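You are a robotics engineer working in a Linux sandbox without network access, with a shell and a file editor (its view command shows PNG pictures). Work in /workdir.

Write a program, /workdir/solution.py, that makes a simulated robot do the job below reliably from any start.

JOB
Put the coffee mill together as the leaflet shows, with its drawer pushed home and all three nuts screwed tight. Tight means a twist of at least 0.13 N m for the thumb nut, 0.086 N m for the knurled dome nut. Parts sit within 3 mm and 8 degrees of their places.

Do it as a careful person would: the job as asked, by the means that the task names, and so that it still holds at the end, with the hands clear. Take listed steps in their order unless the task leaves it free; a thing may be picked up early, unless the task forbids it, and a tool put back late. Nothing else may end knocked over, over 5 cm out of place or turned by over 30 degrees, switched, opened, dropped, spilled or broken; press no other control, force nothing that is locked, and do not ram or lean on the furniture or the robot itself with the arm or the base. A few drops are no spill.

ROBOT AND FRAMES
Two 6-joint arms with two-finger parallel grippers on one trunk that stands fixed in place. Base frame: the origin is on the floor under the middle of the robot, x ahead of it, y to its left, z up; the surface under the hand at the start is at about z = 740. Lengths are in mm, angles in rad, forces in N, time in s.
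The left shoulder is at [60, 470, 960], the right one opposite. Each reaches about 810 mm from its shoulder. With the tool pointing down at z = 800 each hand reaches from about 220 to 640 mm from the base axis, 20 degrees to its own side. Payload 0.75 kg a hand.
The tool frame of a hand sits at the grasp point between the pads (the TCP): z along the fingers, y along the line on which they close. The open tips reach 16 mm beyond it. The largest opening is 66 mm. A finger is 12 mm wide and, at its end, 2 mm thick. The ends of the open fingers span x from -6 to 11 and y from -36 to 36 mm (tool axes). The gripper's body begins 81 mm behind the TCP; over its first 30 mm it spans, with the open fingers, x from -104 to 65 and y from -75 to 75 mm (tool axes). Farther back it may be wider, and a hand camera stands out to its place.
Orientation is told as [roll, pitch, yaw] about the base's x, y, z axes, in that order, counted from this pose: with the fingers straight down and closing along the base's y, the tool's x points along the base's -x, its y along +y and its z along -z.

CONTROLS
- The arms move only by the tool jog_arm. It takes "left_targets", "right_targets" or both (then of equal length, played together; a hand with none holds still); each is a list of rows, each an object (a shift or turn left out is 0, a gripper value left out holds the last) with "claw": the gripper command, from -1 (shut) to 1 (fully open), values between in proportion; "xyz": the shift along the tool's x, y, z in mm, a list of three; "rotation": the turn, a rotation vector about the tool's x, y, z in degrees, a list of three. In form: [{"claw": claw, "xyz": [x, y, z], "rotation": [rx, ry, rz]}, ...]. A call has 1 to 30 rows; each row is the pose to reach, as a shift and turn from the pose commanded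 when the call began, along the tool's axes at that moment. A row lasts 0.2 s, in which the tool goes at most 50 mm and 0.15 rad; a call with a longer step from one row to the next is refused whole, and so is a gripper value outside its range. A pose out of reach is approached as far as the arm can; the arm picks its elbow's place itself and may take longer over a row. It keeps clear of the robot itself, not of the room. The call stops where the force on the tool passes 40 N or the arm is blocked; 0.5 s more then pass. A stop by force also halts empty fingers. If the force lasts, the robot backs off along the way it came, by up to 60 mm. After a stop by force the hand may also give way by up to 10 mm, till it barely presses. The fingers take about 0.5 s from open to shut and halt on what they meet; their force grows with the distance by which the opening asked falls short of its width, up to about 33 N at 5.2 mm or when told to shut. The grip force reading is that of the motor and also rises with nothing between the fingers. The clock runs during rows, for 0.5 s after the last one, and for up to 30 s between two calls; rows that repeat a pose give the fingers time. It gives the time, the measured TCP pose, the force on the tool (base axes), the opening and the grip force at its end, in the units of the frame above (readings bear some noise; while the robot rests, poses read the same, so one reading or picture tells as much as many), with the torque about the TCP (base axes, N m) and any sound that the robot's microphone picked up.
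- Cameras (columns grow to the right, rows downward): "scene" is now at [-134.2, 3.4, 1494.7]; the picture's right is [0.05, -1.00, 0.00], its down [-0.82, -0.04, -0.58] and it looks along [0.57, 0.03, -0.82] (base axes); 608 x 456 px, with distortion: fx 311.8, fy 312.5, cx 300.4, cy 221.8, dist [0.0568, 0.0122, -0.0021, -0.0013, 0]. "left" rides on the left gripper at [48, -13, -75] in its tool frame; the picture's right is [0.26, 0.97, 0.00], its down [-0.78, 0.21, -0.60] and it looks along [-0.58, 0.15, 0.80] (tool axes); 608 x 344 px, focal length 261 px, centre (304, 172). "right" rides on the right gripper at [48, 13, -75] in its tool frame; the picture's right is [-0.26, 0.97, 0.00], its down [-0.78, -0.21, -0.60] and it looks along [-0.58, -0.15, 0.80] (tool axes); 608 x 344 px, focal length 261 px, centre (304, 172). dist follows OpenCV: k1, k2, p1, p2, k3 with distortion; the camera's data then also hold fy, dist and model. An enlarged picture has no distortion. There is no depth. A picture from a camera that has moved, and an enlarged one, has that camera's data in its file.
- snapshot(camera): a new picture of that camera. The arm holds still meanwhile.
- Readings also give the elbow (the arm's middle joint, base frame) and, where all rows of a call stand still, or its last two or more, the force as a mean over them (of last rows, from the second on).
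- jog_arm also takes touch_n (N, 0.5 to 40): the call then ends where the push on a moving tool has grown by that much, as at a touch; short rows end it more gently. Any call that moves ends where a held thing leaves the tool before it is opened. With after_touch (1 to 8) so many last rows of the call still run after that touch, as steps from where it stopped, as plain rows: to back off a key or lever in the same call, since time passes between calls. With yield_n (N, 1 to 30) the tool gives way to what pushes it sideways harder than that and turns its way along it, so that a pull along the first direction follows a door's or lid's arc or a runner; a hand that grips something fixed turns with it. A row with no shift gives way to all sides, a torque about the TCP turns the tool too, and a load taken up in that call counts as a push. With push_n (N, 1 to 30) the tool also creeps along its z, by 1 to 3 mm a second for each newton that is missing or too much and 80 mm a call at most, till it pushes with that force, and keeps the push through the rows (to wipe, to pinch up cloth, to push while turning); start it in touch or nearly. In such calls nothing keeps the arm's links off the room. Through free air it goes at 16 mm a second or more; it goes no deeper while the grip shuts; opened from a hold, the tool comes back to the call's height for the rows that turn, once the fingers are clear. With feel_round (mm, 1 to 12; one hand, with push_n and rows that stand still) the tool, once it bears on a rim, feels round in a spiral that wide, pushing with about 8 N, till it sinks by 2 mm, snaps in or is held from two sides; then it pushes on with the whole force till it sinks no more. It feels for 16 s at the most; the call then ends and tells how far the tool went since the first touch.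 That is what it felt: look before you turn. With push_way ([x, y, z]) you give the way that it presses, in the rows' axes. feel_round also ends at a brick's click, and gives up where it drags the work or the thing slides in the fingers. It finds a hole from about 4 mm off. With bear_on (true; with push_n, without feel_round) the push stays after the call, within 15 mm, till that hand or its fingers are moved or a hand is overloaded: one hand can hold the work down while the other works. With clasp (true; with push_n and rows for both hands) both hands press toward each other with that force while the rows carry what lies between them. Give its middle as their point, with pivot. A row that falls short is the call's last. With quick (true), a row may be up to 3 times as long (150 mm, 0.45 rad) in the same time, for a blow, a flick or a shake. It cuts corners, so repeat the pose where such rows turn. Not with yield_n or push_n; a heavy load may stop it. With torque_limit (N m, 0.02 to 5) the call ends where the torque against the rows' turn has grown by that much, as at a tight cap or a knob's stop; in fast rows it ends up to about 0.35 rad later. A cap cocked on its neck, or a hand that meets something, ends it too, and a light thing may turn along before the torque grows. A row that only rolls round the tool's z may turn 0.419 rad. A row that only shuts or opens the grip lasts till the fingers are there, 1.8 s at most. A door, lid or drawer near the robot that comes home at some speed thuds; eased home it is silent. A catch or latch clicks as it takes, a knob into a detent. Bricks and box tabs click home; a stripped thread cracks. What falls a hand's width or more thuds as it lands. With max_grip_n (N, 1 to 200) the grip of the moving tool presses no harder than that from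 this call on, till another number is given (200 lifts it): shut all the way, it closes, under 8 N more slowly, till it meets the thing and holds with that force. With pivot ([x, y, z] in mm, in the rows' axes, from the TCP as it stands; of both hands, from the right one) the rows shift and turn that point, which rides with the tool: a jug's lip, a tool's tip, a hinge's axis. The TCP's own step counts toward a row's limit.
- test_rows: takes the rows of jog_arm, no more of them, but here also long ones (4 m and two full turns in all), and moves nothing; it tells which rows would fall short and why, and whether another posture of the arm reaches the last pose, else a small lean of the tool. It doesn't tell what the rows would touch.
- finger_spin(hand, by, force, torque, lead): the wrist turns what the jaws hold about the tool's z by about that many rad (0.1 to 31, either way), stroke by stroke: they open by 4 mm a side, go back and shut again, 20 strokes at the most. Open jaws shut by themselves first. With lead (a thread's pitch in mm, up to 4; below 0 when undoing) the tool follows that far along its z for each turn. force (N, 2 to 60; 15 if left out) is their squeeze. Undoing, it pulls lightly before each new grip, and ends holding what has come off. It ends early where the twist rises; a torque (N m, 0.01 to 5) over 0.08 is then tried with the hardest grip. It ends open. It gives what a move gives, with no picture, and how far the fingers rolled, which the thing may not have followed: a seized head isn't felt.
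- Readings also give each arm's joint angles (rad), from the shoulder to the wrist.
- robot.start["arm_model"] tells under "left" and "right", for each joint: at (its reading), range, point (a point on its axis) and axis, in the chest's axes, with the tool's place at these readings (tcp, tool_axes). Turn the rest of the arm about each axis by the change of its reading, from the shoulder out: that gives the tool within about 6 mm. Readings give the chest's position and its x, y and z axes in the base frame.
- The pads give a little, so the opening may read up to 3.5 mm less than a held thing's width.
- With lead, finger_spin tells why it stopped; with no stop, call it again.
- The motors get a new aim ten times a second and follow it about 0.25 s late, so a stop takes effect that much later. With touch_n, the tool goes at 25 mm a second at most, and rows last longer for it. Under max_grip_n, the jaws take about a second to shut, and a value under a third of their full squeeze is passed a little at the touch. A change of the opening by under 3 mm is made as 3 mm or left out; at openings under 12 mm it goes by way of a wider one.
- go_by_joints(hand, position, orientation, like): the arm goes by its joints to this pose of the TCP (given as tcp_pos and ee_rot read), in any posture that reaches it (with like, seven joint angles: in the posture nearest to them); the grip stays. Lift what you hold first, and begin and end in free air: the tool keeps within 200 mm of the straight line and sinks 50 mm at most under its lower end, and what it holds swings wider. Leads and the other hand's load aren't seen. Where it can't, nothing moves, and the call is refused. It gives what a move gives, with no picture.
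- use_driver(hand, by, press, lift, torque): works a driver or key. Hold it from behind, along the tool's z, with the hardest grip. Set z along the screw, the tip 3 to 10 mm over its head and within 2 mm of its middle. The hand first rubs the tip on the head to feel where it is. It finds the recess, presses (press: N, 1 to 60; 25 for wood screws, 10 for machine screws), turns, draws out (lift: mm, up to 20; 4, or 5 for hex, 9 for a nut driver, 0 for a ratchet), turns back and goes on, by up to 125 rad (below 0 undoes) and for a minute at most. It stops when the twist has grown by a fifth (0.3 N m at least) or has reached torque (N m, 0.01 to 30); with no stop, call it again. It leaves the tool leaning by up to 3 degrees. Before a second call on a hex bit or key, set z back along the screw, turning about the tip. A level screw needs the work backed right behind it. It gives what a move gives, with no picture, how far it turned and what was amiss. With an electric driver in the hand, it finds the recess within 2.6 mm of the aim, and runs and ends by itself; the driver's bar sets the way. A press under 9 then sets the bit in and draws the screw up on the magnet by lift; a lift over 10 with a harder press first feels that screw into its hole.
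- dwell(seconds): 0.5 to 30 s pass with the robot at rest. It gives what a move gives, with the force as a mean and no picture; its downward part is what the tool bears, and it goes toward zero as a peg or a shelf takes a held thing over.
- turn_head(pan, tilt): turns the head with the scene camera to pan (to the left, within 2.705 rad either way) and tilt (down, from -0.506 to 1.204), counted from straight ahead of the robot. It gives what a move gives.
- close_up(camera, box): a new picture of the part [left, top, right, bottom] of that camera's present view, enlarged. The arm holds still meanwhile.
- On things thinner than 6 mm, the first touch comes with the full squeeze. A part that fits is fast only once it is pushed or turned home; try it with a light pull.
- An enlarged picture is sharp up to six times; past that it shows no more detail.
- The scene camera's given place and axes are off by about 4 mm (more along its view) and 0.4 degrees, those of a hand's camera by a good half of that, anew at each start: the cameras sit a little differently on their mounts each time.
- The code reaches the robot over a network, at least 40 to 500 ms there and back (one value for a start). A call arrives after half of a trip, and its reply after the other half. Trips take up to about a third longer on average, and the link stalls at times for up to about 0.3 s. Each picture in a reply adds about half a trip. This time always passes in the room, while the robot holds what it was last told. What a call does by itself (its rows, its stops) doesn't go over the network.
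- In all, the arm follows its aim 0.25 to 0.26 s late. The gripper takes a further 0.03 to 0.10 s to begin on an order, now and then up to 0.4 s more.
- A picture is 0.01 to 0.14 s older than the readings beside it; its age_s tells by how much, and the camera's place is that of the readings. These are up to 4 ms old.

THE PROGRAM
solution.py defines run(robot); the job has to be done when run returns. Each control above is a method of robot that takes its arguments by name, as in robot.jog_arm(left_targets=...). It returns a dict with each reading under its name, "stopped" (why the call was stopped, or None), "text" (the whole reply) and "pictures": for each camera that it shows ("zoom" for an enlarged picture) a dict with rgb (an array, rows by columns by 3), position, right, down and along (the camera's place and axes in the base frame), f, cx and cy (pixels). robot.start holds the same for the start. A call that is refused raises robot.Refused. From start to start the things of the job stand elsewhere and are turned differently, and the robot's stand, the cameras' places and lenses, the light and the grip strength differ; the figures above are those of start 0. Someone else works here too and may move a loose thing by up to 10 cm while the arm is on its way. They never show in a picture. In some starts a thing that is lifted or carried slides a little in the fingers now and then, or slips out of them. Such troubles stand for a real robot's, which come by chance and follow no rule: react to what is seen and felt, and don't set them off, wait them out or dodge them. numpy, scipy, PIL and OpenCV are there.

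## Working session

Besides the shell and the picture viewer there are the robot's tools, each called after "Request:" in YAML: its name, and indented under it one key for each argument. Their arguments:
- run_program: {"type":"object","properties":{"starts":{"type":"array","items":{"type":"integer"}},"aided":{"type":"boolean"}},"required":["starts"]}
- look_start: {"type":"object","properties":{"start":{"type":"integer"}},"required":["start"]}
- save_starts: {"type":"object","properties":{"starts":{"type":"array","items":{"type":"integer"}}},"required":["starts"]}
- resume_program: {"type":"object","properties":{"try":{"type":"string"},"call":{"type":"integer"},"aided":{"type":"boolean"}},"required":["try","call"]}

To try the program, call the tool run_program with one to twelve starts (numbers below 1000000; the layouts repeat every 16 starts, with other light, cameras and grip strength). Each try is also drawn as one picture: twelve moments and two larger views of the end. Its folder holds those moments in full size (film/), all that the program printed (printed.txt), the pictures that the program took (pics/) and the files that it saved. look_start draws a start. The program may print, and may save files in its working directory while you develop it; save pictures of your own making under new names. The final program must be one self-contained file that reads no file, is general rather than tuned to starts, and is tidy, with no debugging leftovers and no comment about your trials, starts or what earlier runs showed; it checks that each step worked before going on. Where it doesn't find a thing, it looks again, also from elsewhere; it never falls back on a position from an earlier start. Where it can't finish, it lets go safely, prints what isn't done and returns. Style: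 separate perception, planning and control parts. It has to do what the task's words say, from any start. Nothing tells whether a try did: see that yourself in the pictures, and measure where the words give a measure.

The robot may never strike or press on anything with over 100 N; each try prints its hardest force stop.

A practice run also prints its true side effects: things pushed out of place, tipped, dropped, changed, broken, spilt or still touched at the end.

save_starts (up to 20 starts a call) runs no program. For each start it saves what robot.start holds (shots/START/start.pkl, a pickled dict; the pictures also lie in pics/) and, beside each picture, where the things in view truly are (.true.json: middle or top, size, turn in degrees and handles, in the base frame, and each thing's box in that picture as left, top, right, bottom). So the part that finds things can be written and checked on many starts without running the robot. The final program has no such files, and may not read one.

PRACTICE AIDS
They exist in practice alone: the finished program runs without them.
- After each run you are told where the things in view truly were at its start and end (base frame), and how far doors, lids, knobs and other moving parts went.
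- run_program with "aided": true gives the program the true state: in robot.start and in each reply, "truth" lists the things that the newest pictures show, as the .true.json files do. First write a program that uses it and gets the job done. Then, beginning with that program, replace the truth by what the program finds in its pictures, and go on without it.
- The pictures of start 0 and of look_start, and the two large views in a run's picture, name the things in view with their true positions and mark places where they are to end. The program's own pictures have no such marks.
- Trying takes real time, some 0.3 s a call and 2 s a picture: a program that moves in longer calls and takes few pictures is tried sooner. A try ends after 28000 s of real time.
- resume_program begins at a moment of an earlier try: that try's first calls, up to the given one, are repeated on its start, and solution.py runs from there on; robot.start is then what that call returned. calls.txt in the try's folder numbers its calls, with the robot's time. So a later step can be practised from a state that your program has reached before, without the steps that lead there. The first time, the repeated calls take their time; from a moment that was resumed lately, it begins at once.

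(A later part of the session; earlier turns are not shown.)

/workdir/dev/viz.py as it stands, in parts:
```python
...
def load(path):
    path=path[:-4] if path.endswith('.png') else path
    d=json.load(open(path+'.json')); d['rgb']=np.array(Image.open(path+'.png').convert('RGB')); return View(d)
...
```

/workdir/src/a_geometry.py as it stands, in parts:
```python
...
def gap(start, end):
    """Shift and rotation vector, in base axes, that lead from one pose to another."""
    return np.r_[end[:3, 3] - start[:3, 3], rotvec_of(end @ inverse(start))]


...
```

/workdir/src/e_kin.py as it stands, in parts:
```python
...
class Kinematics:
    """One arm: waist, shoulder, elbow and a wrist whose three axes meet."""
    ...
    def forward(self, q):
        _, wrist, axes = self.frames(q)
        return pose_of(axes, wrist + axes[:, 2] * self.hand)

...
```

View /workdir/pics/a.png

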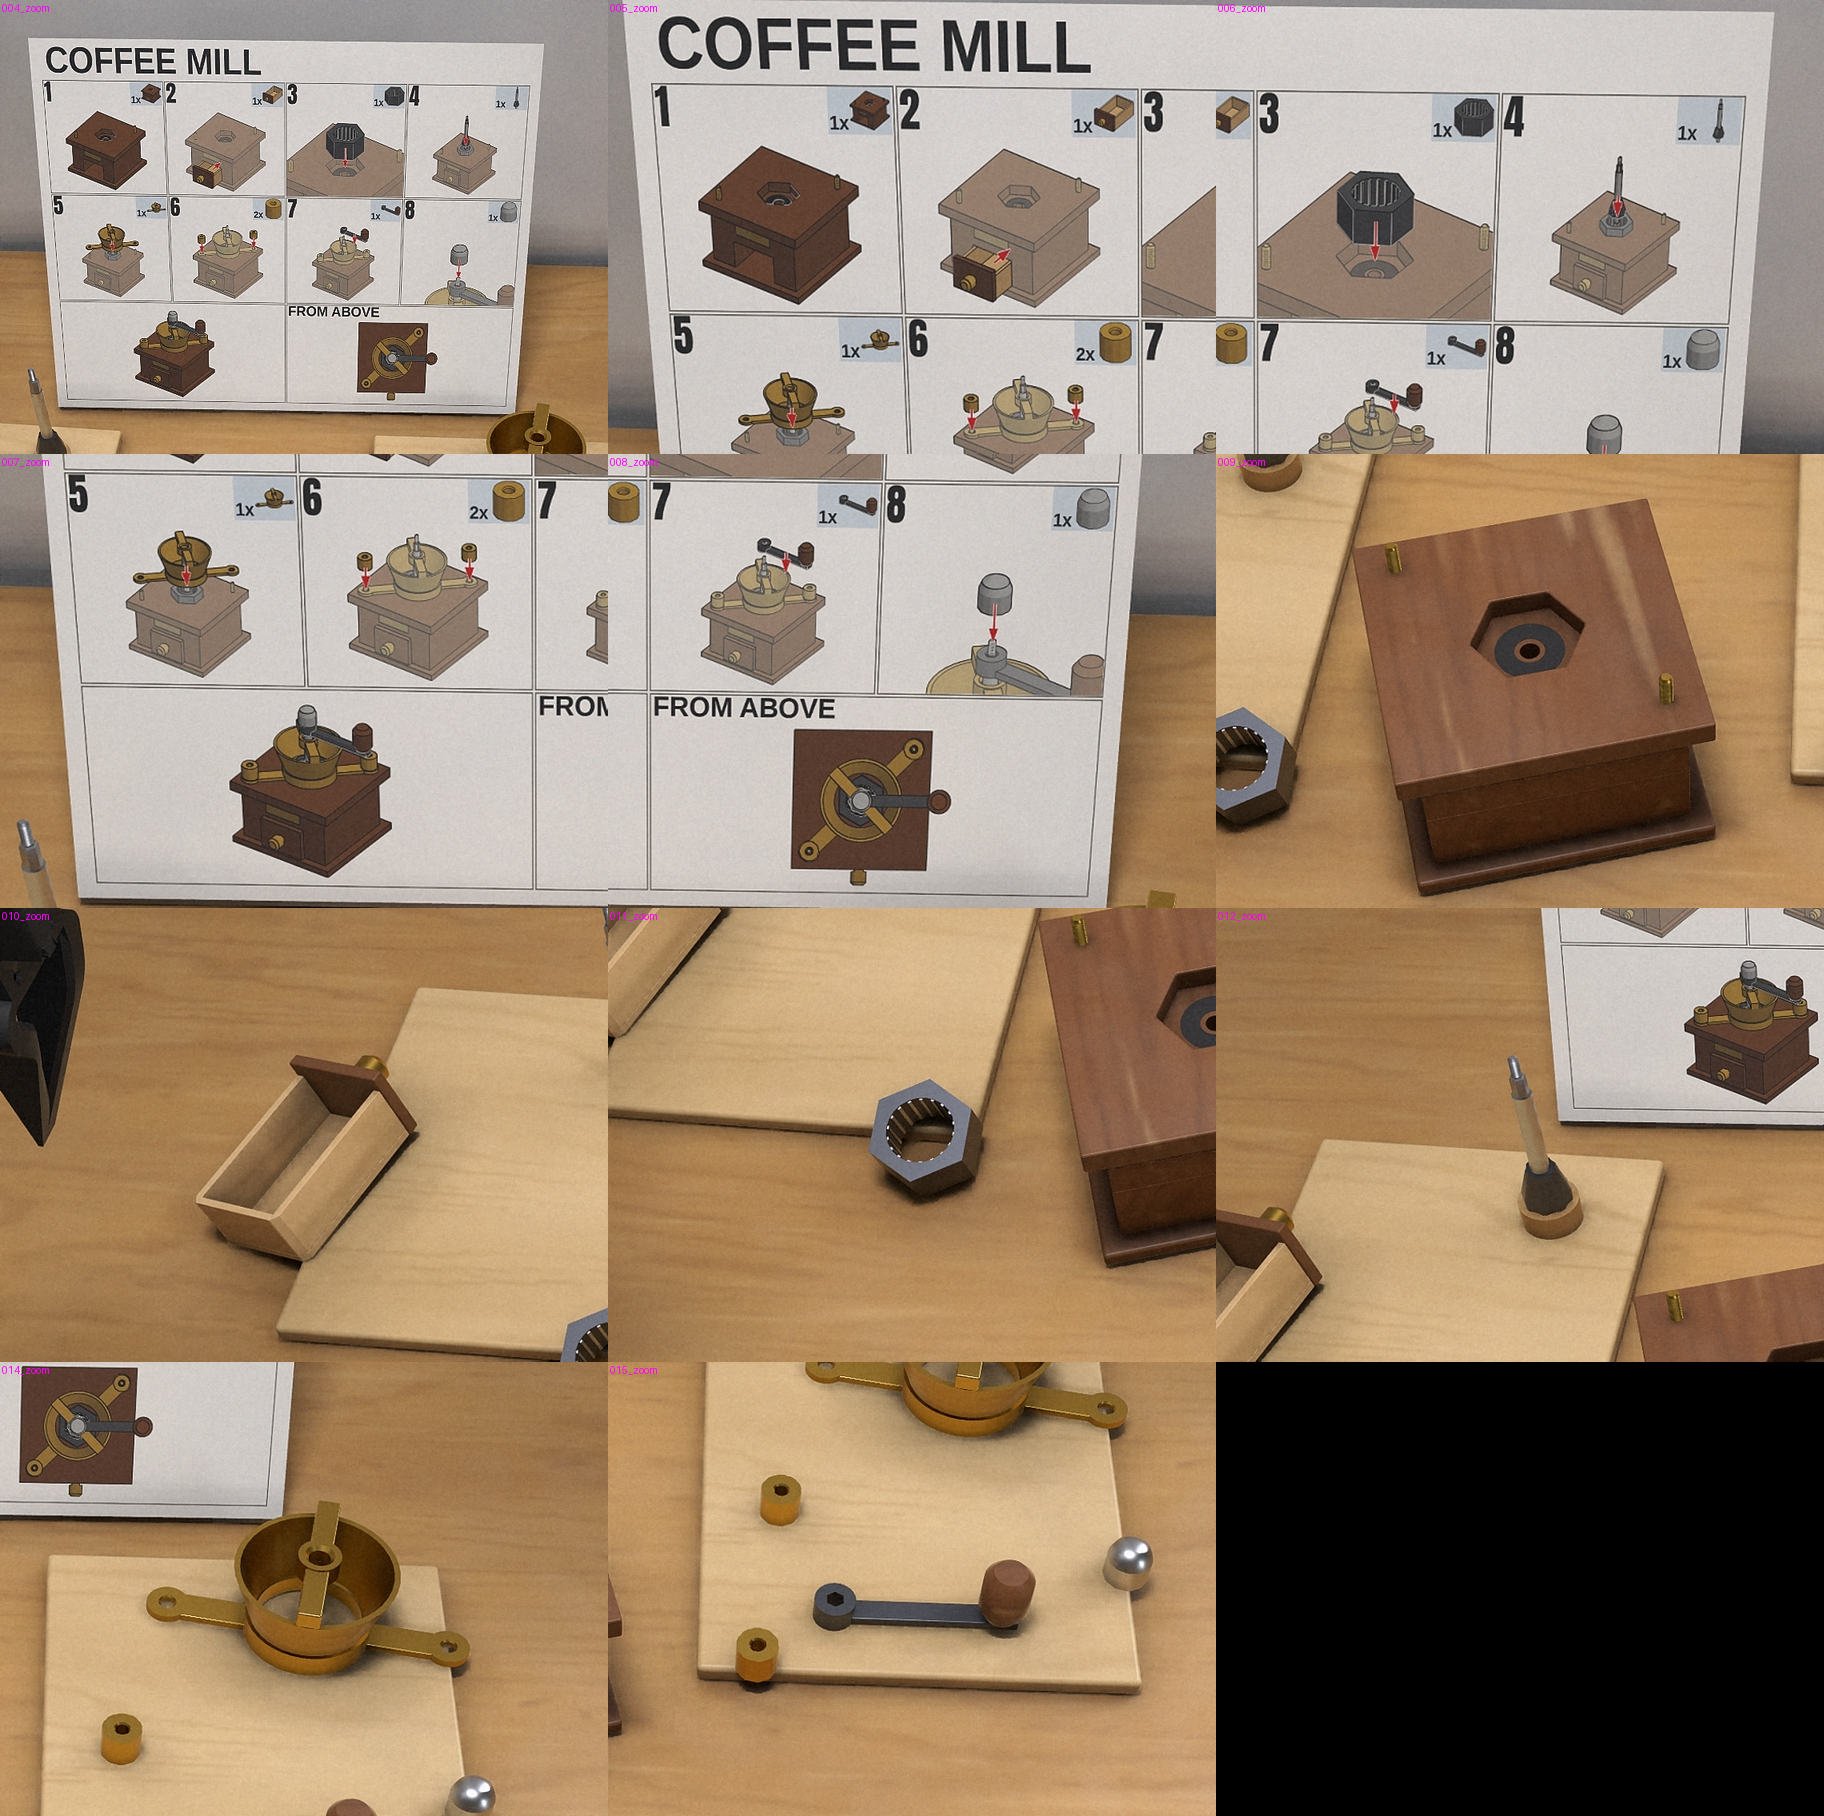

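View /workdir/pics/b.png

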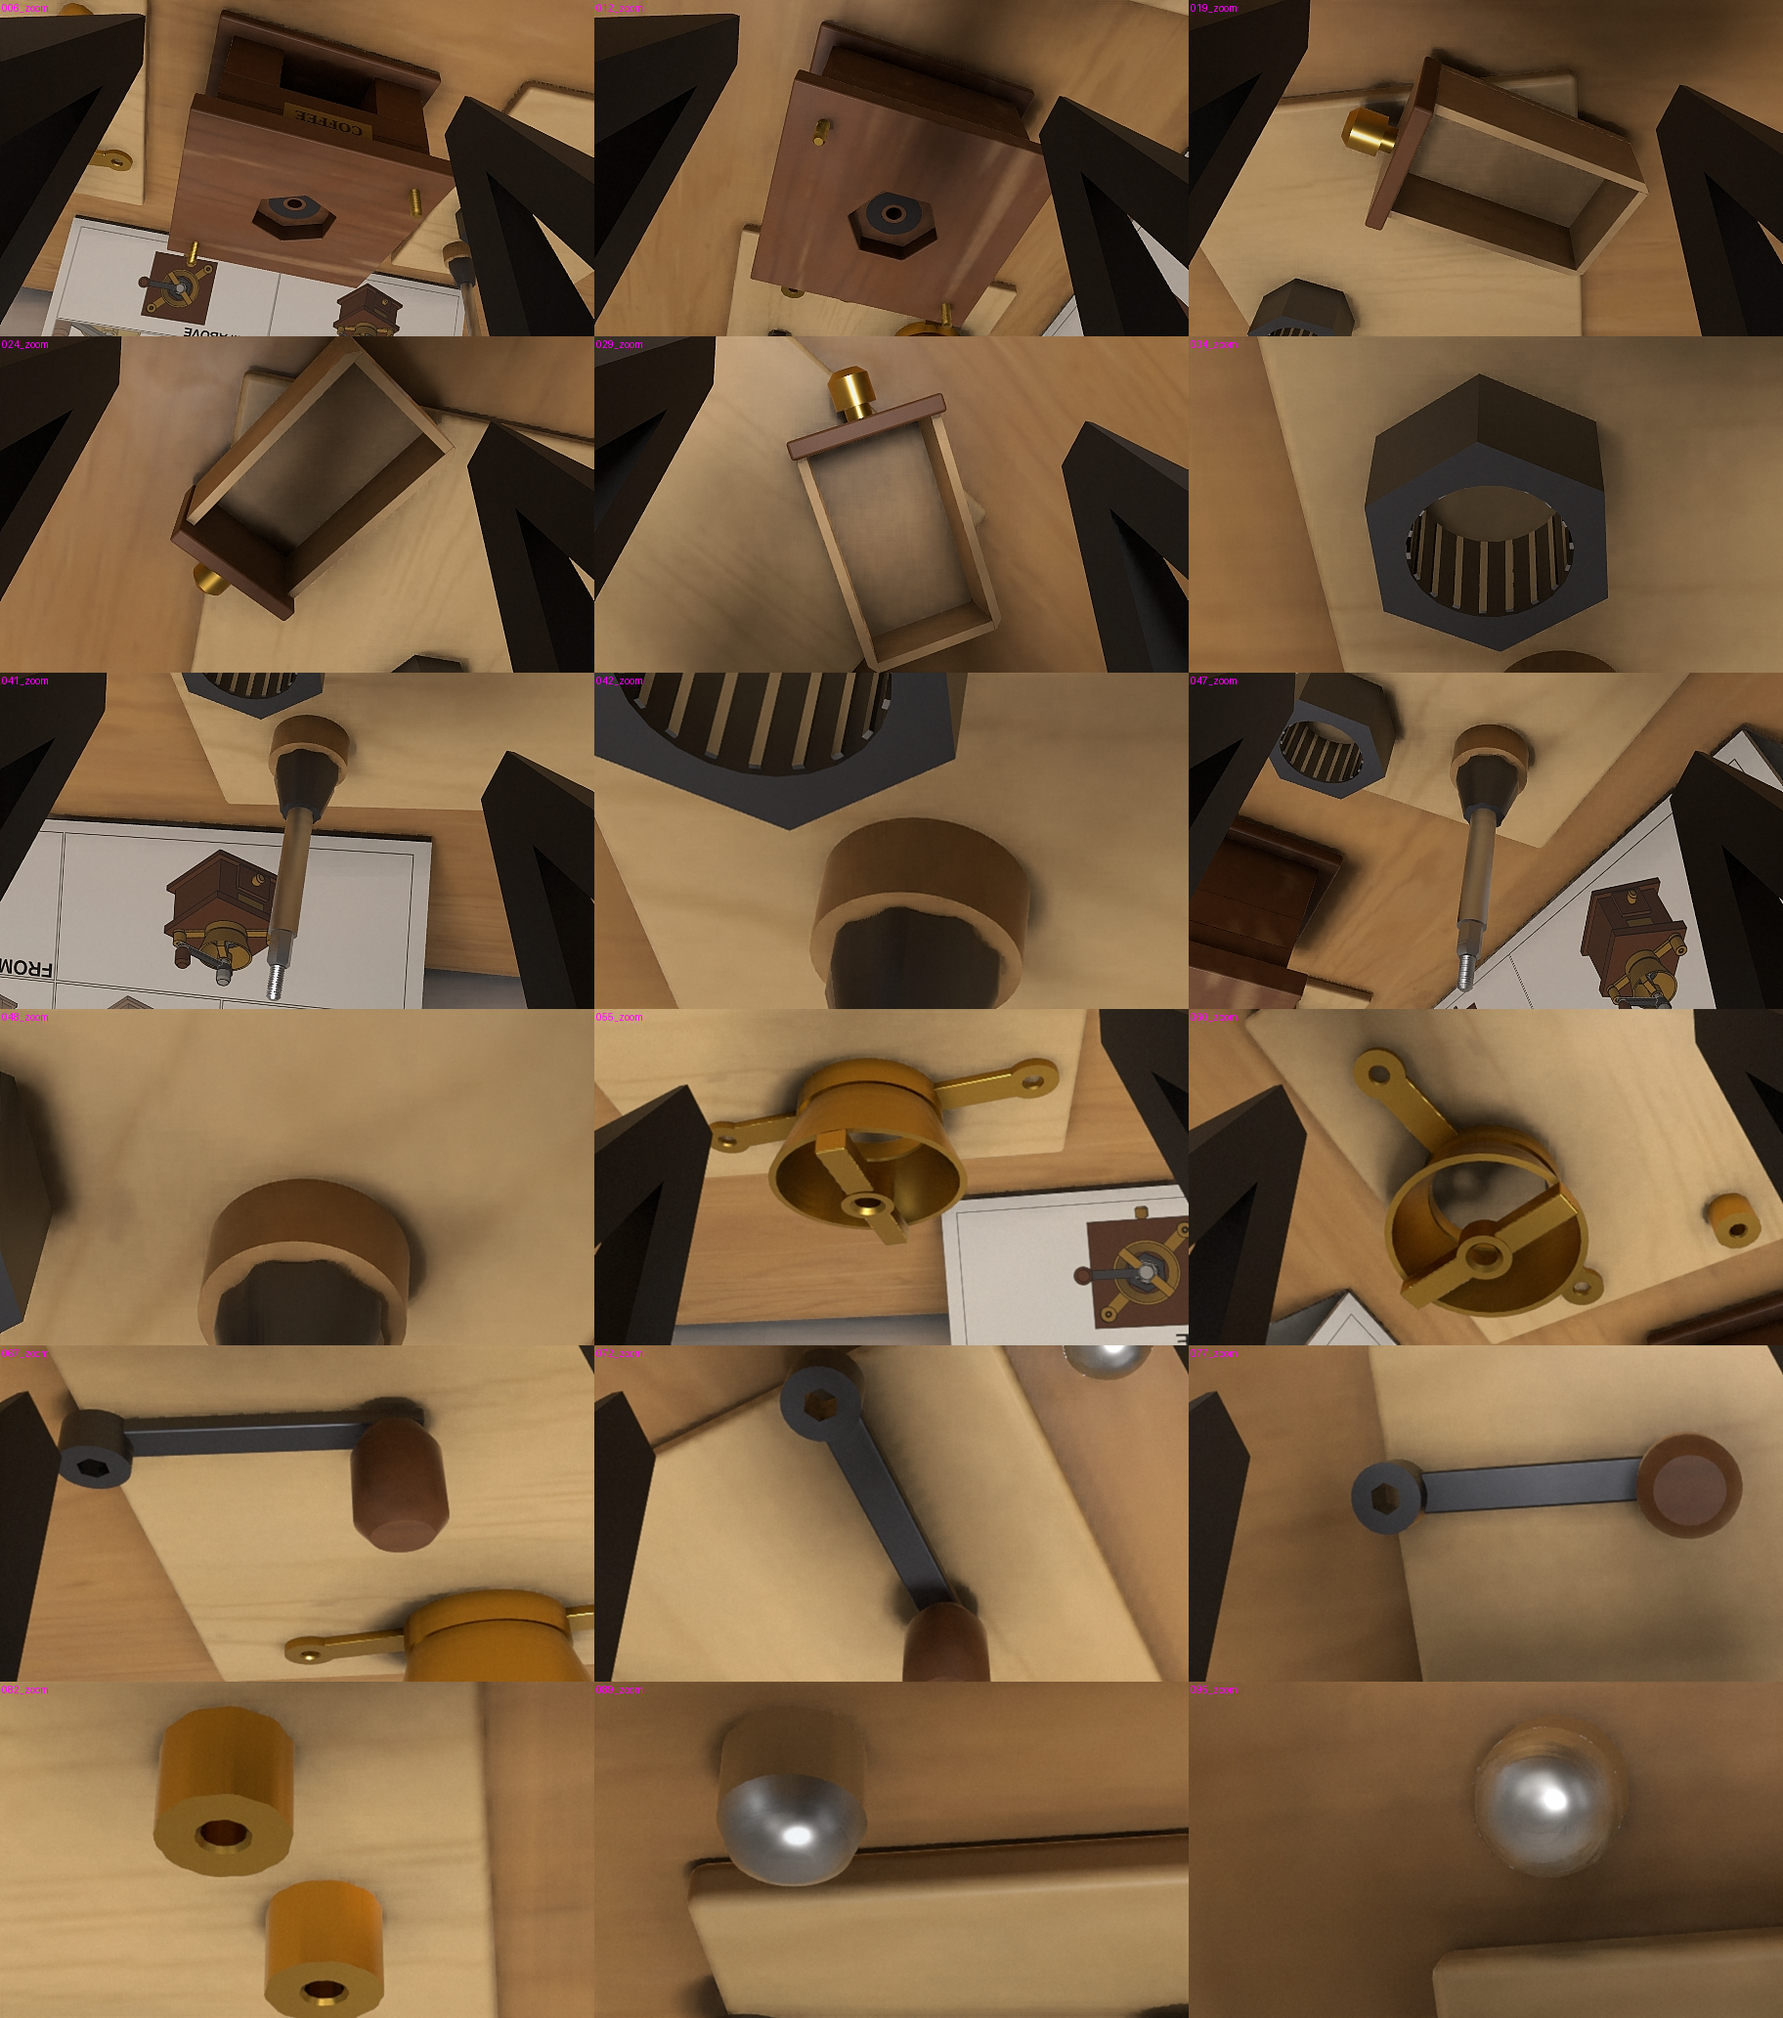

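```bash
cd /workdir && python3 -c "
import numpy as np
np.set_printoptions(precision=1,suppress=True,linewidth=200)
o=np.load('runs/007_start1/out.npy')
for h in (0,1):
    a=o[:,h]
    print(np.c_[np.diff(a[:,:6],axis=0),np.diff(a[:,6:12],axis=0),(a[:,:6]-a[:,6:12])[1:]])
"; cat runs/007_start1/calls.txt | head -8; tail -20 runs/007_start1/printed.txt
```

```text
[[ -2.    4.   -4.   -2.   -2.   -2.   -1.6   5.8   1.4  -2.1  -2.2  -2.8  -5.8  -7.9  -8.7  -1.    0.5  -1.7]
 [ -2.    4.   -4.   -2.   -2.   -2.   -2.6   3.1   0.6   0.   -0.7  -4.6  -5.3  -7.  -13.3  -3.   -0.8   0.8]
 [ -2.    4.   -4.   -2.   -2.   -2.   -2.3   6.5  -4.9   0.    2.4  -2.3  -5.   -9.5 -12.4  -5.1  -5.2   1.2]
 [ -2.    4.   -4.   -2.   -2.   -2.   -2.3   3.3  -3.6  -1.3  -6.7  -2.8  -4.6  -8.8 -12.8  -5.8  -0.4   2. ]
 [ -2.    4.   -4.   -2.   -2.   -2.   -0.6   0.7  -0.7  -5.5  -0.9  -0.3  -6.1  -5.5 -16.1  -2.2  -1.5   0.2]
 [ -2.    4.   -4.   -2.   -2.   -2.   -1.6   2.8   1.8  -0.   -3.6  -1.6  -6.5  -4.2 -21.9  -4.2   0.1  -0.2]
 [ -2.    4.   -4.   -2.   -2.   -2.   -4.2   7.   -8.4  -0.1   0.4  -4.2  -4.2  -7.2 -17.6  -6.2  -2.3   2. ]
 [ -2.    4.   -4.   -2.   -2.   -2.   -0.6   7.8  -9.5  -3.3   0.6  -1.3  -5.6 -11.  -12.1  -4.8  -4.9   1.3]
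 [ -2.    4.   -4.   -2.   -2.   -2.   -1.9   1.1  -2.3  -0.1  -5.9  -3.8  -5.8  -8.2 -13.8  -6.8  -1.    3. ]
 [ -2.    4.   -4.   -2.   -2.   -2.   -1.5   4.2  -1.6  -5.5  -0.6  -0.2  -6.3  -8.3 -16.2  -3.2  -2.4   1.2]
 [ -2.    4.   -4.   -2.   -2.   -2.   -1.9   4.6  -8.6   0.    1.    0.   -6.3  -8.9 -11.6  -5.3  -5.5  -0.9]
 [  2.   -4.    4.    2.    2.    2.   -0.3   0.4  -0.6   0.    0.2  -0.4  -4.  -13.3  -7.   -3.3  -3.7   1.5]
 [  2.   -4.    4.    2.    2.    2.   -0.   -0.8   1.3  -0.   -2.5   0.   -1.9 -16.5  -4.3  -1.2   0.8   3.5]
 [  2.   -4.    4.    2.    2.    2.   -0.    1.5  -0.9   0.    3.5   0.9   0.1 -22.    0.7   0.7  -0.7   4.6]
 [  2.   -4.    4.    2.    2.    2.    0.   -0.7   6.    1.1  -2.2   4.6   2.1 -25.3  -1.3   1.6   3.5   2. ]
 [  2.   -4.    4.    2.    2.    2.    0.1  -1.2   6.8   1.1  -0.6   1.7   4.  -28.   -4.1   2.5   6.1   2.3]
 [  2.   -4.    4.    2.    2.    2.    0.1  -3.3   1.    3.3   4.3  -1.3   5.8 -28.7  -1.1   1.2   3.8   5.7]
 [  2.   -4.    4.    2.    2.    2.    0.4  -6.3  10.7   0.   -1.4   0.4   7.4 -26.5  -7.8   3.1   7.2   7.2]
 [  2.   -4.    4.    2.    2.    2.    1.4  -0.   -1.    5.7   9.    1.    8.  -30.4  -2.8  -0.5   0.2   8.3]
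 [  2.   -4.    4.    2.    2.    2.    2.   -5.3   3.7   0.   -2.4   2.    8.  -29.2  -2.6   1.5   4.7   8.2]
 [  2.   -4.    4.    2.    2.    2.    2.1  -4.1   3.7   4.5   1.4   2.3   7.8 -29.1  -2.2  -1.    5.3   7.9]
 [  2.   -4.    4.    2.    2.    2.    1.4  -6.2   6.8   0.1   1.4   1.4   8.4 -26.9  -5.1   0.9   5.9   8.5]
 [  2.   -4.    4.    2.    2.    2.    2.4  -2.5   3.8   3.5   2.7   2.9   8.  -28.3  -4.9  -0.6   5.2   7.6]
 [  0.   -0.    0.    0.   -0.   -0.    0.4  -0.4   0.7   0.1   1.7   1.4   7.6 -27.9  -5.6  -0.7   3.5   6.2]
 [  0.   -0.    0.    0.   -0.   -0.    0.1  -0.1   0.5   0.    0.6   0.    7.5 -27.8  -6.1  -0.7   3.    6.2]
 [-16.   32.  -32.  -16.  -16.  -16.   -2.5   7.5 -18.  -13.9 -15.4  -6.6  -6.   -3.3 -20.1  -2.8   2.3  -3.2]
 [ 16.  -32.   32.   16.   16.   16.    0.9  -4.7   9.1  10.5  22.5   4.5   9.  -30.6   2.7   2.7  -4.2   8.3]
 [-16.   32.  -32.  -16.  -16.  -16.   -0.3   3.1  -6.3 -11.5 -17.6  -5.4  -6.7  -1.6 -22.9  -1.8  -2.6  -2.3]
 [ 16.  -32.   32.   16.   16.   16.    6.4 -10.8  18.6   7.1   3.2  13.4   2.9 -22.9  -9.5   7.1  10.2   0.3]
 [-16.   32.  -32.  -16.  -16.  -16.   -6.6  12.5 -23.   -9.3  -4.6 -12.7  -6.4  -3.4 -18.6   0.4  -1.2  -3. ]
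 [ 16.  -32.   32.   16.   16.   16.    0.7  -7.3  17.1  14.8  11.    4.5   8.9 -28.2  -3.6   1.7   3.8   8.6]
 [-16.   32.  -32.  -16.  -16.  -16.   -1.6   9.5 -15.6 -10.3 -12.7  -0.3  -5.5  -5.7 -20.   -4.    0.5  -7.2]
 [ 16.  -32.   32.   16.   16.   16.    3.   -6.9  11.4  10.4  17.3   0.6   7.5 -30.8   0.6   1.6  -0.8   8.2]]
[[ -2.    4.   -4.   -2.   -2.   -2.    0.1   4.5  -0.9  -5.1   0.5  -2.7   1.2  -7.3 -12.    0.7  -2.8  -4.5]
 [ -2.    4.   -4.   -2.   -2.   -2.   -0.1   4.6  -0.    0.1  -1.6   0.9  -0.7  -7.9 -16.   -1.4  -3.2  -7.4]
 [ -2.    4.   -4.   -2.   -2.   -2.   -0.1   6.1  -6.9  -0.1   0.7  -4.   -2.6 -10.  -13.1  -3.3  -5.9  -5.4]
 [ -2.    4.   -4.   -2.   -2.   -2.    0.7   0.1   0.1  -6.4  -7.1   0.3  -5.3  -6.2 -17.2   1.   -0.8  -7.7]
 [ -2.    4.   -4.   -2.   -2.   -2.   -1.    4.6  -1.8  -0.1  -2.8  -3.   -6.2  -6.8 -19.4  -0.9  -0.   -6.7]
 [ -2.    4.   -4.   -2.   -2.   -2.   -3.2   6.8 -11.4  -0.1   2.6  -3.2  -5.1  -9.6 -12.   -2.8  -4.6  -5.5]
 [ -2.    4.   -4.   -2.   -2.   -2.   -4.3   2.6  -1.6  -1.1  -4.1  -5.   -2.8  -8.1 -14.5  -3.7  -2.5  -2.5]
 [ -2.    4.   -4.   -2.   -2.   -2.    0.1   1.3   0.2  -4.2  -7.4   1.2  -4.8  -5.4 -18.6  -1.5   2.9  -5.7]
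 [ -2.    4.   -4.   -2.   -2.   -2.   -0.9   4.7  -6.5  -0.    1.8  -3.   -5.9  -6.1 -16.2  -3.5  -0.9  -4.8]
 [ -2.    4.   -4.   -2.   -2.   -2.   -5.    6.3  -5.6  -0.    1.2  -5.1  -2.8  -8.4 -14.6  -5.5  -4.1  -1.7]
 [ -2.    4.   -4.   -2.   -2.   -2.   -0.7   2.   -2.3  -3.1  -4.6   0.2  -4.1  -6.4 -16.3  -4.3  -1.4  -3.8]
 [  2.   -4.    4.    2.    2.    2.   -0.9  -0.    0.7  -0.   -4.7  -0.9  -1.2 -10.4 -13.   -2.3   5.3  -1. ]
 [  2.   -4.    4.    2.    2.    2.   -0.2   0.3  -0.1  -0.   -0.2  -0.2   1.  -14.6  -8.9  -0.3   7.5   1.2]
 [  2.   -4.    4.    2.    2.    2.    0.1   0.2  -0.4   0.1  11.1  -0.1   2.9 -18.9  -4.5   1.6  -1.6   3.3]
 [  2.   -4.    4.    2.    2.    2.    1.9  -1.1   3.    0.    0.1   3.9   3.  -21.8  -3.6   3.6   0.3   1.4]
 [  2.   -4.    4.    2.    2.    2.    2.9   0.7   5.6   0.1   0.8   2.9   2.1 -26.5  -5.2   5.5   1.5   0.5]
 [  2.   -4.    4.    2.    2.    2.    0.3  -3.7   6.8   3.2  -1.    2.5   3.8 -26.7  -8.    4.3   4.5   0. ]
 [  2.   -4.    4.    2.    2.    2.    0.1  -3.8   2.6   4.2   0.1   1.1   5.7 -27.   -6.6   2.2   6.4   1. ]
 [  2.   -4.    4.    2.    2.    2.    1.8  -6.2   5.1   0.    1.2   1.8   5.9 -24.7  -7.7   4.1   7.2   1.2]
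 [  2.   -4.    4.    2.    2.    2.    2.7  -5.2   5.2   0.    0.1   2.7   5.2 -23.5  -8.9   6.1   9.2   0.5]
 [  2.   -4.    4.    2.    2.    2.    1.6  -0.4   0.8   3.4  13.5   0.7   5.6 -27.2  -5.6   4.7  -2.4   1.9]
 [  2.   -4.    4.    2.    2.    2.    4.4  -3.9   0.3   0.1   0.6   4.4   3.1 -27.3  -2.    6.6  -1.   -0.5]
 [  2.   -4.    4.    2.    2.    2.    0.9  -5.1   6.    4.2   2.   -0.1   4.2 -26.2  -4.    4.4  -0.9   1.5]
 [  0.    0.    0.   -0.   -0.    0.    0.7  -1.7   1.6  -0.   -0.8   0.7   3.5 -24.5  -5.5   4.4  -0.1   0.8]
 [  0.    0.    0.   -0.   -0.    0.    0.2  -0.2   0.3   0.   -0.1   0.2   3.3 -24.3  -5.8   4.4   0.    0.6]
 [-16.   32.  -32.  -16.  -16.  -16.   -9.2  14.2 -21.9  -6.9 -11.4 -16.4  -3.5  -6.5 -15.9  -4.7  -4.6   1.1]
 [ 16.  -32.   32.   16.   16.   16.    9.6 -13.5  25.5   6.8   3.   16.9   3.  -25.1  -9.4   4.5   8.4   0.2]
 [-16.   32.  -32.  -16.  -16.  -16.   -7.    9.8 -20.2  -8.9  -6.6 -14.8  -6.   -2.8 -21.2  -2.6  -1.1  -1. ]
 [ 16.  -32.   32.   16.   16.   16.    6.5 -10.5  17.1   6.7   8.4  14.8   3.5 -24.3  -6.4   6.6   6.5   0.2]
 [-16.   32.  -32.  -16.  -16.  -16.   -7.2  13.5 -20.7  -5.7  -7.8 -10.7  -5.3  -5.9 -17.6  -3.7  -1.7  -5.1]
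 [ 16.  -32.   32.   16.   16.   16.    7.4 -11.6  19.5   5.6   9.    5.9   3.3 -26.3  -5.1   6.7   5.3   5. ]
 [-16.   32.  -32.  -16.  -16.  -16.   -7.   14.5 -22.3  -5.6  -7.3  -9.6  -5.7  -8.8 -14.8  -3.7  -3.5  -1.4]
 [ 16.  -32.   32.   16.   16.   16.    2.6 -11.3  19.1  10.8   9.1   6.9   7.7 -29.5  -2.    1.5   3.5   7.6]]
1 1.4 s go_by_joints
2 2.9 s go_by_joints
3 3.7 s jog_arm
4 4.5 s jog_arm
5 5.3 s jog_arm
6 6.1 s jog_arm
7 6.9 s jog_arm
8 7.7 s jog_arm
41.76640272140503
```

```bash
cd /workdir && cat > dev/an5.py <<'E'
exec(open('/workdir/dev/viz.py').read())
st=pickle.load(open('shots/1/start.pkl','rb'))
o=np.load('runs/007_start1/out.npy')
np.set_printoptions(precision=2,suppress=True,linewidth=200)
for k,h in enumerate(('left','right')):
    K=Kinematics(st['arm_model'][h],np.array(st['chest position']))
    a=o[:,k]
    C=[K.forward(x[:6]/1000) for x in a]; M=[K.forward(x[6:12]/1000) for x in a]
    s=np.r_[1,1,1,1000,1000,1000]
    for i in range(1,len(a)):
        print(gap(C[i-1],C[i])*s, gap(M[i-1],M[i])*s, gap(M[i],C[i])*s)
E
python3 dev/an5.py
```

```text
[ 1.86 -0.35 -0.64 -0.41 -2.68 -0.81] [ 0.6   1.   -2.9   5.12  1.66 -2.02] [  4.13  -0.81   5.82 -11.99 -10.73   3.71]
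[ 1.87 -0.34 -0.65 -0.4  -2.68 -0.82] [ 0.7   0.9  -1.5   2.31  1.91 -2.  ] [  5.29  -2.05   6.67 -14.72 -15.31   4.87]
[ 1.87 -0.34 -0.65 -0.39 -2.68 -0.82] [ 1.2   0.1  -1.5   3.08  2.55 -0.  ] [  5.96  -2.49   7.52 -18.21 -20.53   4.03]
[ 1.87 -0.33 -0.65 -0.38 -2.68 -0.82] [ 2.4  -1.   -0.5  -4.76 -5.23 -1.02] [  5.43  -1.81   7.37 -13.86 -17.96   4.21]
[ 1.87 -0.32 -0.65 -0.37 -2.68 -0.83] [ 1.2   0.5  -0.1   2.41 -4.5  -2.06] [  6.09  -2.64   6.81 -16.69 -16.12   5.36]
[ 1.87 -0.31 -0.66 -0.36 -2.68 -0.83] [ 0.5   0.5  -1.7   0.77  0.63 -0.  ] [  7.46  -3.45   7.86 -17.84 -19.43   4.51]
[ 1.87 -0.31 -0.66 -0.35 -2.68 -0.83] [ 2.8  -0.5  -0.8  -0.77 -0.63  0.  ] [  6.53  -3.25   8.   -17.43 -21.47   3.66]
[ 1.87 -0.3  -0.66 -0.34 -2.68 -0.84] [ 2.2  -1.3  -0.9   1.13 -2.95 -2.03] [  6.19  -2.25   8.24 -18.95 -21.17   4.8 ]
[ 1.87 -0.29 -0.66 -0.34 -2.68 -0.84] [ 1.8  -0.9   0.1  -5.42 -4.43 -2.  ] [  6.26  -1.64   7.47 -13.91 -19.38   5.96]
[ 1.87 -0.28 -0.67 -0.33 -2.68 -0.84] [ 1.5   0.8  -1.4   4.71 -2.61 -1.02] [  6.63  -2.72   8.2  -18.98 -19.45   6.04]
[ 1.87 -0.28 -0.67 -0.32 -2.68 -0.85] [ 2.1  -1.2   0.3  -2.33 -1.9   2.  ] [  6.4   -1.8    7.23 -16.97 -20.24   3.18]
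[-1.87  0.28  0.67  0.32  2.68  0.85] [ 0.2 -0.   0.  -0.  -0.   0. ] [  4.33  -1.52   7.9  -16.64 -17.56   4.05]
[-1.87  0.28  0.67  0.33  2.68  0.84] [ 0.1  -0.1  -0.   -1.55 -1.27 -0.  ] [  2.36  -1.14   8.57 -14.75 -13.62   4.91]
[-1.87  0.29  0.66  0.34  2.68  0.84] [-0.3   0.4  -0.4   3.1   2.53  1.  ] [  0.79  -1.25   9.64 -17.49 -13.5    4.77]
[-1.87  0.3   0.66  0.34  2.68  0.84] [-1.1   1.   -1.3   1.68  2.68  5.01] [  0.03  -1.95  11.6  -18.78 -13.55   0.64]
[-1.87  0.31  0.66  0.35  2.68  0.83] [-1.5   1.4  -1.3   3.21  3.96  2.01] [ -0.34  -3.05  13.56 -21.62 -14.86  -0.49]
[-1.87  0.31  0.66  0.36  2.68  0.83] [-1.1   0.3   1.2  -0.38  3.59  0.04] [ -1.11  -3.04  13.01 -20.87 -15.77   0.36]
[-1.87  0.32  0.65  0.37  2.68  0.83] [-1.9   2.   -0.1   2.31  1.92  0.  ] [ -1.07  -4.71  13.77 -22.8  -15.02   1.22]
[-1.87  0.33  0.65  0.38  2.68  0.82] [-2.2   0.1   0.3   2.95  8.96  2.1 ] [ -0.74  -4.49  14.12 -25.34 -21.34   0.05]
[-1.87  0.34  0.65  0.39  2.68  0.82] [-0.9  -0.3   1.3  -3.07 -2.56 -0.  ] [ -1.71  -3.85  13.47 -21.86 -16.11   0.89]
[-1.87  0.34  0.65  0.4   2.68  0.82] [-2.1  -0.2   0.8  -1.8   3.71  2.09] [ -1.47  -3.31  13.32 -19.64 -17.17  -0.3 ]
[-1.86  0.35  0.64  0.41  2.68  0.81] [-1.8   1.2   0.9   1.53  1.28  0.  ] [ -1.54  -4.16  13.06 -20.75 -15.78   0.54]
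[-1.86  0.36  0.64  0.42  2.68  0.81] [-2.3   0.2   0.1   1.14  4.87  2.08] [ -1.1   -4.    13.6  -21.44 -18.01  -0.66]
[ 0.  0.  0. -0. -0.  0.] [-0.5   0.3  -0.    1.53  1.29  1.  ] [ -0.6   -4.3   13.6  -22.97 -19.3   -1.66]
[ 0. -0.  0. -0. -0. -0.] [-0.2   0.2  -0.1   0.76  0.64  0.  ] [ -0.4   -4.5   13.7  -23.73 -19.95  -1.66]
[ 14.93  -2.65  -5.2   -3.11 -21.43  -6.57] [  8.1   -4.3    1.5  -12.29 -25.86 -10.22] [  6.43  -2.85   7.   -14.7  -15.35   1.66]
[-14.93   2.65   5.2    3.11  21.43   6.57] [-6.3   4.1  -0.3  15.   24.18  8.17] [ -2.2   -4.3   12.5  -26.44 -18.27   0.38]
[ 14.93  -2.65  -5.2   -3.11 -21.43  -6.57] [  5.1   -2.8    0.3   -9.77 -21.11 -10.21] [  7.63  -4.15   7.   -19.98 -18.38   3.65]
[-14.93   2.65   5.2    3.11  21.43   6.57] [-6.9   2.1  -0.3   4.63 11.64 10.1 ] [ -0.4   -3.6   12.5  -21.35  -8.78   0.41]
[ 14.93  -2.65  -5.2   -3.11 -21.43  -6.57] [  8.3   -3.     0.7   -6.43 -15.74 -10.12] [  6.23  -3.25   6.6  -18.16 -14.29   3.65]
[-14.93   2.65   5.2    3.11  21.43   6.57] [-6.9   3.8  -1.4   7.86 23.41 10.23] [ -1.8   -4.4   13.2  -22.74 -16.46   0.36]
[ 14.93  -2.65  -5.2   -3.11 -21.43  -6.57] [  6.4   -3.8   -0.    -8.81 -19.09  -3.17] [  6.73  -3.25   8.   -17.1  -18.71  -3.34]
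[-14.93   2.65   5.2    3.11  21.43   6.57] [-6.7   3.2   0.   11.12 21.01  2.18] [ -1.5   -3.8   13.2  -25.05 -18.38   1.37]
[ 1.91  0.37 -0.58  0.34 -2.77  0.48] [ 0.8  -0.5  -1.7  -6.29 -1.22  4.08] [  1.91   3.44   6.65  17.67 -13.31   5.62]
[ 1.91  0.36 -0.58  0.33 -2.77  0.48] [ 0.2   0.2  -2.   -2.29  1.94 -1.  ] [  3.62   3.6    8.07  20.28 -18.01   7.12]
[ 1.91  0.35 -0.58  0.32 -2.77  0.49] [ 1.1  1.3 -0.7  0.  -0.   4. ] [  4.43   2.65   8.19  20.63 -20.74   3.63]
[ 1.91  0.34 -0.58  0.31 -2.77  0.49] [ 1.6  0.5 -0.1  1.5 -9.1  2.1] [  4.74   2.49   7.71  19.45 -14.38   2.12]
[ 1.91  0.34 -0.59  0.3  -2.77  0.49] [ 1.   0.5 -1.5 -0.   0.   2. ] [  5.65   2.33   8.62  19.76 -17.13   0.64]
[ 1.91  0.33 -0.59  0.29 -2.77  0.5 ] [ 2.7   1.1   0.3   1.54 -1.28 -0.  ] [  4.86   1.56   7.74  18.52 -18.61   1.16]
[ 1.91  0.32 -0.59  0.28 -2.77  0.5 ] [ 2.4  -0.4  -0.7   1.66 -2.69  1.01] [  4.37   2.28   7.84  17.15 -18.68   0.68]
[ 1.91  0.31 -0.59  0.27 -2.77  0.5 ] [ 1.5   0.6  -0.6   2.05 -6.91  0.02] [  4.79   1.99   7.85  15.36 -14.53   1.22]
[ 1.91  0.3  -0.6   0.26 -2.77  0.51] [ 1.2  0.8 -0.2  0.  -0.   2. ] [  5.5    1.49   7.45  15.64 -17.29  -0.26]
[ 1.91  0.3  -0.6   0.25 -2.77  0.51] [ 2.5  -0.5  -1.2  -1.54  1.28  0.  ] [  4.91   2.29   8.05  17.43 -21.33   0.28]
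[ 1.91  0.29 -0.6   0.24 -2.77  0.52] [ 1.7   0.6  -0.2   1.93 -5.5   0.01] [  5.13   1.98   7.65  15.74 -18.6    0.84]
[-1.91 -0.29  0.6  -0.24  2.77 -0.52] [ 0.8   0.3  -0.2   3.08 -2.55 -0.  ] [  2.41   1.39   8.45  12.42 -13.27   0.3 ]
[-1.91 -0.3   0.6  -0.25  2.77 -0.51] [ 0.1  0.  -0.1 -0.   0.  -0. ] [  0.4    1.09   9.15  12.17 -10.51  -0.23]
[-1.91 -0.3   0.6  -0.26  2.77 -0.51] [-1.4  -1.6  -0.   -8.46  7.03  0.  ] [ -0.11   2.39   9.75  20.37 -14.77  -0.76]
[-1.91 -0.31  0.59 -0.27  2.77 -0.5 ] [-1.2  -0.1  -0.4  -1.54  1.28 -2.  ] [ -0.83   2.18  10.74  21.63 -13.3    0.7 ]
[-1.91 -0.32  0.59 -0.28  2.77 -0.5 ] [-2.1  -0.5  -1.9  -5.38  4.48 -0.  ] [ -0.64   2.36  13.24  26.72 -15.02   0.15]
[-1.91 -0.33  0.59 -0.29  2.77 -0.5 ] [-1.6  -0.8  -0.3   0.39  3.58 -3.05] [ -0.95   2.83  14.12  26.02 -15.88   2.62]
[-1.91 -0.34  0.59 -0.3   2.77 -0.49] [-1.1   0.    0.9   3.34  2.42 -2.07] [ -1.76   2.49  13.81  22.38 -15.57   4.11]
[-1.91 -0.34  0.58 -0.31  2.77 -0.49] [-1.6 -0.7  1.3 -0.   0.   0. ] [ -2.07   2.85  13.09  22.07 -12.8    3.6 ]
[-1.91 -0.35  0.58 -0.32  2.77 -0.49] [-1.8 -0.3  0.8  0.  -0.   0. ] [ -2.18   2.8   12.87  21.75 -10.04   3.08]
[-1.91 -0.36  0.58 -0.33  2.77 -0.48] [-2.9  -1.4   0.   -8.78 11.31 -0.07] [ -1.19   3.84  13.45  30.21 -18.58   2.55]
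[-1.91 -0.37  0.58 -0.34  2.77 -0.48] [-1.6   1.1   1.6   2.29 -1.93 -0.  ] [ -1.49   2.37  12.43  27.58 -13.89   2.05]
[-1.91 -0.37  0.57 -0.35  2.77 -0.47] [-2.2  -0.8   0.5   0.28  4.99 -0.12] [ -1.2    2.8   12.5   26.95 -16.12   1.59]
[-0. -0. -0. -0.  0.  0.] [-0.4  -0.    0.3   0.76 -0.64  0.  ] [ -0.8    2.8   12.2   26.18 -15.48   1.59]
[ 0.  0. -0. -0.  0.  0.] [-0.1  0.   0.  -0.   0.  -0. ] [ -0.7    2.8   12.2   26.18 -15.48   1.59]
[ 15.27   2.78  -4.66   2.51 -22.15   3.9 ] [  9.3    3.     0.    10.75 -16.78   9.12] [  5.27   2.58   7.54  18.08 -20.69  -3.32]
[-15.27  -2.78   4.66  -2.51  22.15  -3.9 ] [-9.   -2.4  -1.4  -7.67 14.22 -9.11] [ -1.     2.2   13.6   23.12 -12.9    1.6 ]
[ 15.27   2.78  -4.66   2.51 -22.15   3.9 ] [  8.     2.3    1.5    7.94 -17.03  10.14] [  6.27   2.68   7.44  17.83 -17.87  -4.32]
[-15.27  -2.78   4.66  -2.51  22.15  -3.9 ] [ -7.2   -2.3   -0.3   -7.68  14.21 -10.1 ] [ -1.8    2.2   12.4   22.88 -10.08   1.58]
[ 15.27   2.78  -4.66   2.51 -22.15   3.9 ] [  7.8    2.9   -0.     8.29 -13.46   5.08] [  5.67   2.08   7.74  17.15 -18.68   0.68]
[-15.27  -2.78   4.66  -2.51  22.15  -3.9 ] [-7.8  -2.8  -0.5  -9.86 14.72 -0.09] [ -1.8    2.1   12.9   24.44 -11.31  -3.43]
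[ 15.27   2.78  -4.66   2.51 -22.15   3.9 ] [  7.9    3.2    0.     8.35 -13.43   4.09] [  5.57   1.68   8.24  18.72 -19.92  -3.32]
[-15.27  -2.78   4.66  -2.51  22.15  -3.9 ] [-6.9  -3.4  -0.5  -6.67 18.56 -7.19] [ -2.8    2.3   13.4   22.74 -16.46  -0.36]
```

```bash
cd /workdir && python3 - <<'E'
import pickle,numpy as np
for s in range(16):
    st=pickle.load(open(f'shots/{s}/start.pkl','rb'))
    p=st['pictures']
    print(s,st['head pan, tilt'],{k:(v['rgb'].shape,round(v['f']),v['cx'],v['cy'],v.get('dist'),v.get('model')) for k,v in p.items() if k!='right'},np.round(p['scene']['position']),st['chest position'])
print(st['arm_model']['left']['range']); print(st.keys())
st,log=pickle.load(open('runs/006_start0/log.pkl','rb'))
print(log[3][2]['text'])
for n,k,r,_ in log:
    if n=='close_up': print(k,{a:b for a,b in r['pictures']['zoom'].items() if a!='rgb'}, r['text'][:400]); break
E
```

```text
0 [0.047, 0.958] {'scene': ((456, 608, 3), 312, 300.4, 221.8, array([ 0.0568,  0.0122, -0.0021, -0.0013,  0.    ]), 'radial'), 'left': ((344, 608, 3), 261, 304.0, 172.0, None, None)} [-134.    3. 1495.] [-0.0, -0.0, 959.9]
1 [0.12, 0.7] {'scene': ((456, 608, 3), 252, 300.4, 221.8, array([ 0.0568,  0.0122, -0.0021, -0.0013,  0.    ]), 'radial'), 'left': ((344, 608, 3), 261, 304.0, 172.0, None, None)} [-122.   10. 1515.] [-0.2, 0.1, 960.0]
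2 [-0.056, 0.883] {'scene': ((456, 608, 3), 224, 300.4, 221.8, array([ 0.0568,  0.0122, -0.0021, -0.0013,  0.    ]), 'radial'), 'left': ((344, 608, 3), 261, 304.0, 172.0, None, None)} [-130.   -4. 1500.] [-0.1, -0.2, 960.0]
3 [0.047, 0.78] {'scene': ((456, 608, 3), 242, 300.4, 221.8, array([ 0.0568,  0.0122, -0.0021, -0.0013,  0.    ]), 'radial'), 'left': ((344, 608, 3), 261, 304.0, 172.0, None, None)} [-125.    4. 1509.] [-0.1, -0.1, 960.0]
4 [-0.094, 0.894] {'scene': ((456, 608, 3), 221, 300.4, 221.8, array([ 0.0568,  0.0122, -0.0021, -0.0013,  0.    ]), 'radial'), 'left': ((344, 608, 3), 261, 304.0, 172.0, None, None)} [-131.   -7. 1500.] [-0.1, -0.1, 960.0]
5 [-0.005, 0.709] {'scene': ((456, 608, 3), 231, 300.4, 221.8, array([ 0.0568,  0.0122, -0.0021, -0.0013,  0.    ]), 'radial'), 'left': ((344, 608, 3), 261, 304.0, 172.0, None, None)} [-122.   -0. 1515.] [-0.0, 0.0, 959.9]
6 [-0.15, 0.642] {'scene': ((456, 608, 3), 238, 300.4, 221.8, array([ 0.0568,  0.0122, -0.0021, -0.0013,  0.    ]), 'radial'), 'left': ((344, 608, 3), 261, 304.0, 172.0, None, None)} [-120.  -13. 1520.] [0.0, -0.2, 960.0]
7 [0.112, 0.661] {'scene': ((456, 608, 3), 262, 300.4, 221.8, array([ 0.0568,  0.0122, -0.0021, -0.0013,  0.    ]), 'radial'), 'left': ((344, 608, 3), 261, 304.0, 172.0, None, None)} [-120.   10. 1519.] [0.1, 0.1, 960.1]
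8 [-0.028, 0.983] {'scene': ((456, 608, 3), 266, 300.4, 221.8, array([ 0.0568,  0.0122, -0.0021, -0.0013,  0.    ]), 'radial'), 'left': ((344, 608, 3), 261, 304.0, 172.0, None, None)} [-136.   -2. 1493.] [-0.1, 0.0, 960.1]
9 [0.059, 0.902] {'scene': ((456, 608, 3), 297, 300.4, 221.8, array([ 0.0568,  0.0122, -0.0021, -0.0013,  0.    ]), 'radial'), 'left': ((344, 608, 3), 261, 304.0, 172.0, None, None)} [-131.    4. 1499.] [-0.1, -0.0, 960.2]
10 [-0.002, 0.75] {'scene': ((456, 608, 3), 271, 300.4, 221.8, array([ 0.0568,  0.0122, -0.0021, -0.0013,  0.    ]), 'radial'), 'left': ((344, 608, 3), 261, 304.0, 172.0, None, None)} [-123.   -0. 1511.] [-0.2, -0.1, 959.9]
11 [-0.178, 0.733] {'scene': ((456, 608, 3), 266, 300.4, 221.8, array([ 0.0568,  0.0122, -0.0021, -0.0013,  0.    ]), 'radial'), 'left': ((344, 608, 3), 261, 304.0, 172.0, None, None)} [-124.  -15. 1512.] [0.1, 0.0, 960.2]
12 [0.124, 0.902] {'scene': ((456, 608, 3), 252, 300.4, 221.8, array([ 0.0568,  0.0122, -0.0021, -0.0013,  0.    ]), 'radial'), 'left': ((344, 608, 3), 261, 304.0, 172.0, None, None)} [-131.   10. 1499.] [-0.2, -0.1, 960.0]
13 [-0.075, 0.768] {'scene': ((456, 608, 3), 296, 300.4, 221.8, array([ 0.0568,  0.0122, -0.0021, -0.0013,  0.    ]), 'radial'), 'left': ((344, 608, 3), 261, 304.0, 172.0, None, None)} [-124.   -6. 1510.] [0.0, -0.1, 960.1]
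14 [0.016, 0.642] {'scene': ((456, 608, 3), 260, 300.4, 221.8, array([ 0.0568,  0.0122, -0.0021, -0.0013,  0.    ]), 'radial'), 'left': ((344, 608, 3), 261, 304.0, 172.0, None, None)} [-1.19e+02  1.00e+00  1.52e+03] [-0.1, -0.1, 960.0]
15 [-0.03, 0.953] {'scene': ((456, 608, 3), 279, 300.4, 221.8, array([ 0.0568,  0.0122, -0.0021, -0.0013,  0.    ]), 'radial'), 'left': ((344, 608, 3), 261, 304.0, 172.0, None, None)} [-134.   -2. 1495.] [0.2, -0.1, 959.8]
[[-3.05433, 3.05433], [-1.81514, 1.22173], [0.0, 0.0], [0.03491, 3.10669], [-3.05433, 3.05433], [-1.8326, 2.19911], [-3.05433, 3.05433]]
dict_keys(['stopped', 'text', 'time_s', 'left_tcp_pos', 'left_ee_rot', 'left_wrist_force', 'left_ft_torque', 'left_gripper_width', 'left_grip_force', 'left_joint angles', 'left_elbow', 'right_tcp_pos', 'right_ee_rot', 'right_wrist_force', 'right_ft_torque', 'right_gripper_width', 'right_grip_force', 'right_joint angles', 'right_elbow', 'chest position', 'chest axes', 'head pan, tilt', 'pictures', 'arm_model'])
time_s: 6.5
left_tcp_pos: [279.2, 251.2, 973.4]
left_ee_rot: [-0.016, 0.019, -1.562]
left_wrist_force: [4.7, -4.7, -0.2]
left_ft_torque: [0.03, 0.11, 0.14]
left_gripper_width: 65.9
left_grip_force: 0.1
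left_joint angles: [0.787, -0.101, 0.0, 1.981, -0.003, 1.286, -0.775]
left_elbow: [79.8, 450.1, 1264.1]
right_tcp_pos: [300.1, -398.6, 1045.5]
right_ee_rot: [-0.005, 0.015, -0.003]
right_wrist_force: [3.9, 2.1, 3.5]
right_ft_torque: [-0.02, 0.14, -0.11]
right_gripper_width: 65.9
right_grip_force: 0.1
right_joint angles: [0.29, -0.346, 0.0, 1.974, 0.0, 1.531, 0.291]
right_elbow: [16.1, -483.0, 1262.0]
chest position: [-0.0, -0.0, 959.9]
chest axes: [[1.0, 0.0, 0.0], [0.0, 1.0, 0.0], [0.0, 0.0, 1.0]]
head pan, tilt: [0.047, 0.958]
{'camera': 'scene', 'box': [84, 102, 284, 252]} {'position': array([-134.2,    3.5, 1494.7]), 'right': array([ 0.0468, -0.9989,  0.    ]), 'down': array([-0.8171, -0.0383, -0.5752]), 'along': array([ 0.5746,  0.0269, -0.818 ]), 'f': 955.3, 'cx': 650.1, 'cy': 362.0, 'age_s': 0.035} 3.06 times; it has an f, cx and cy of its own
```

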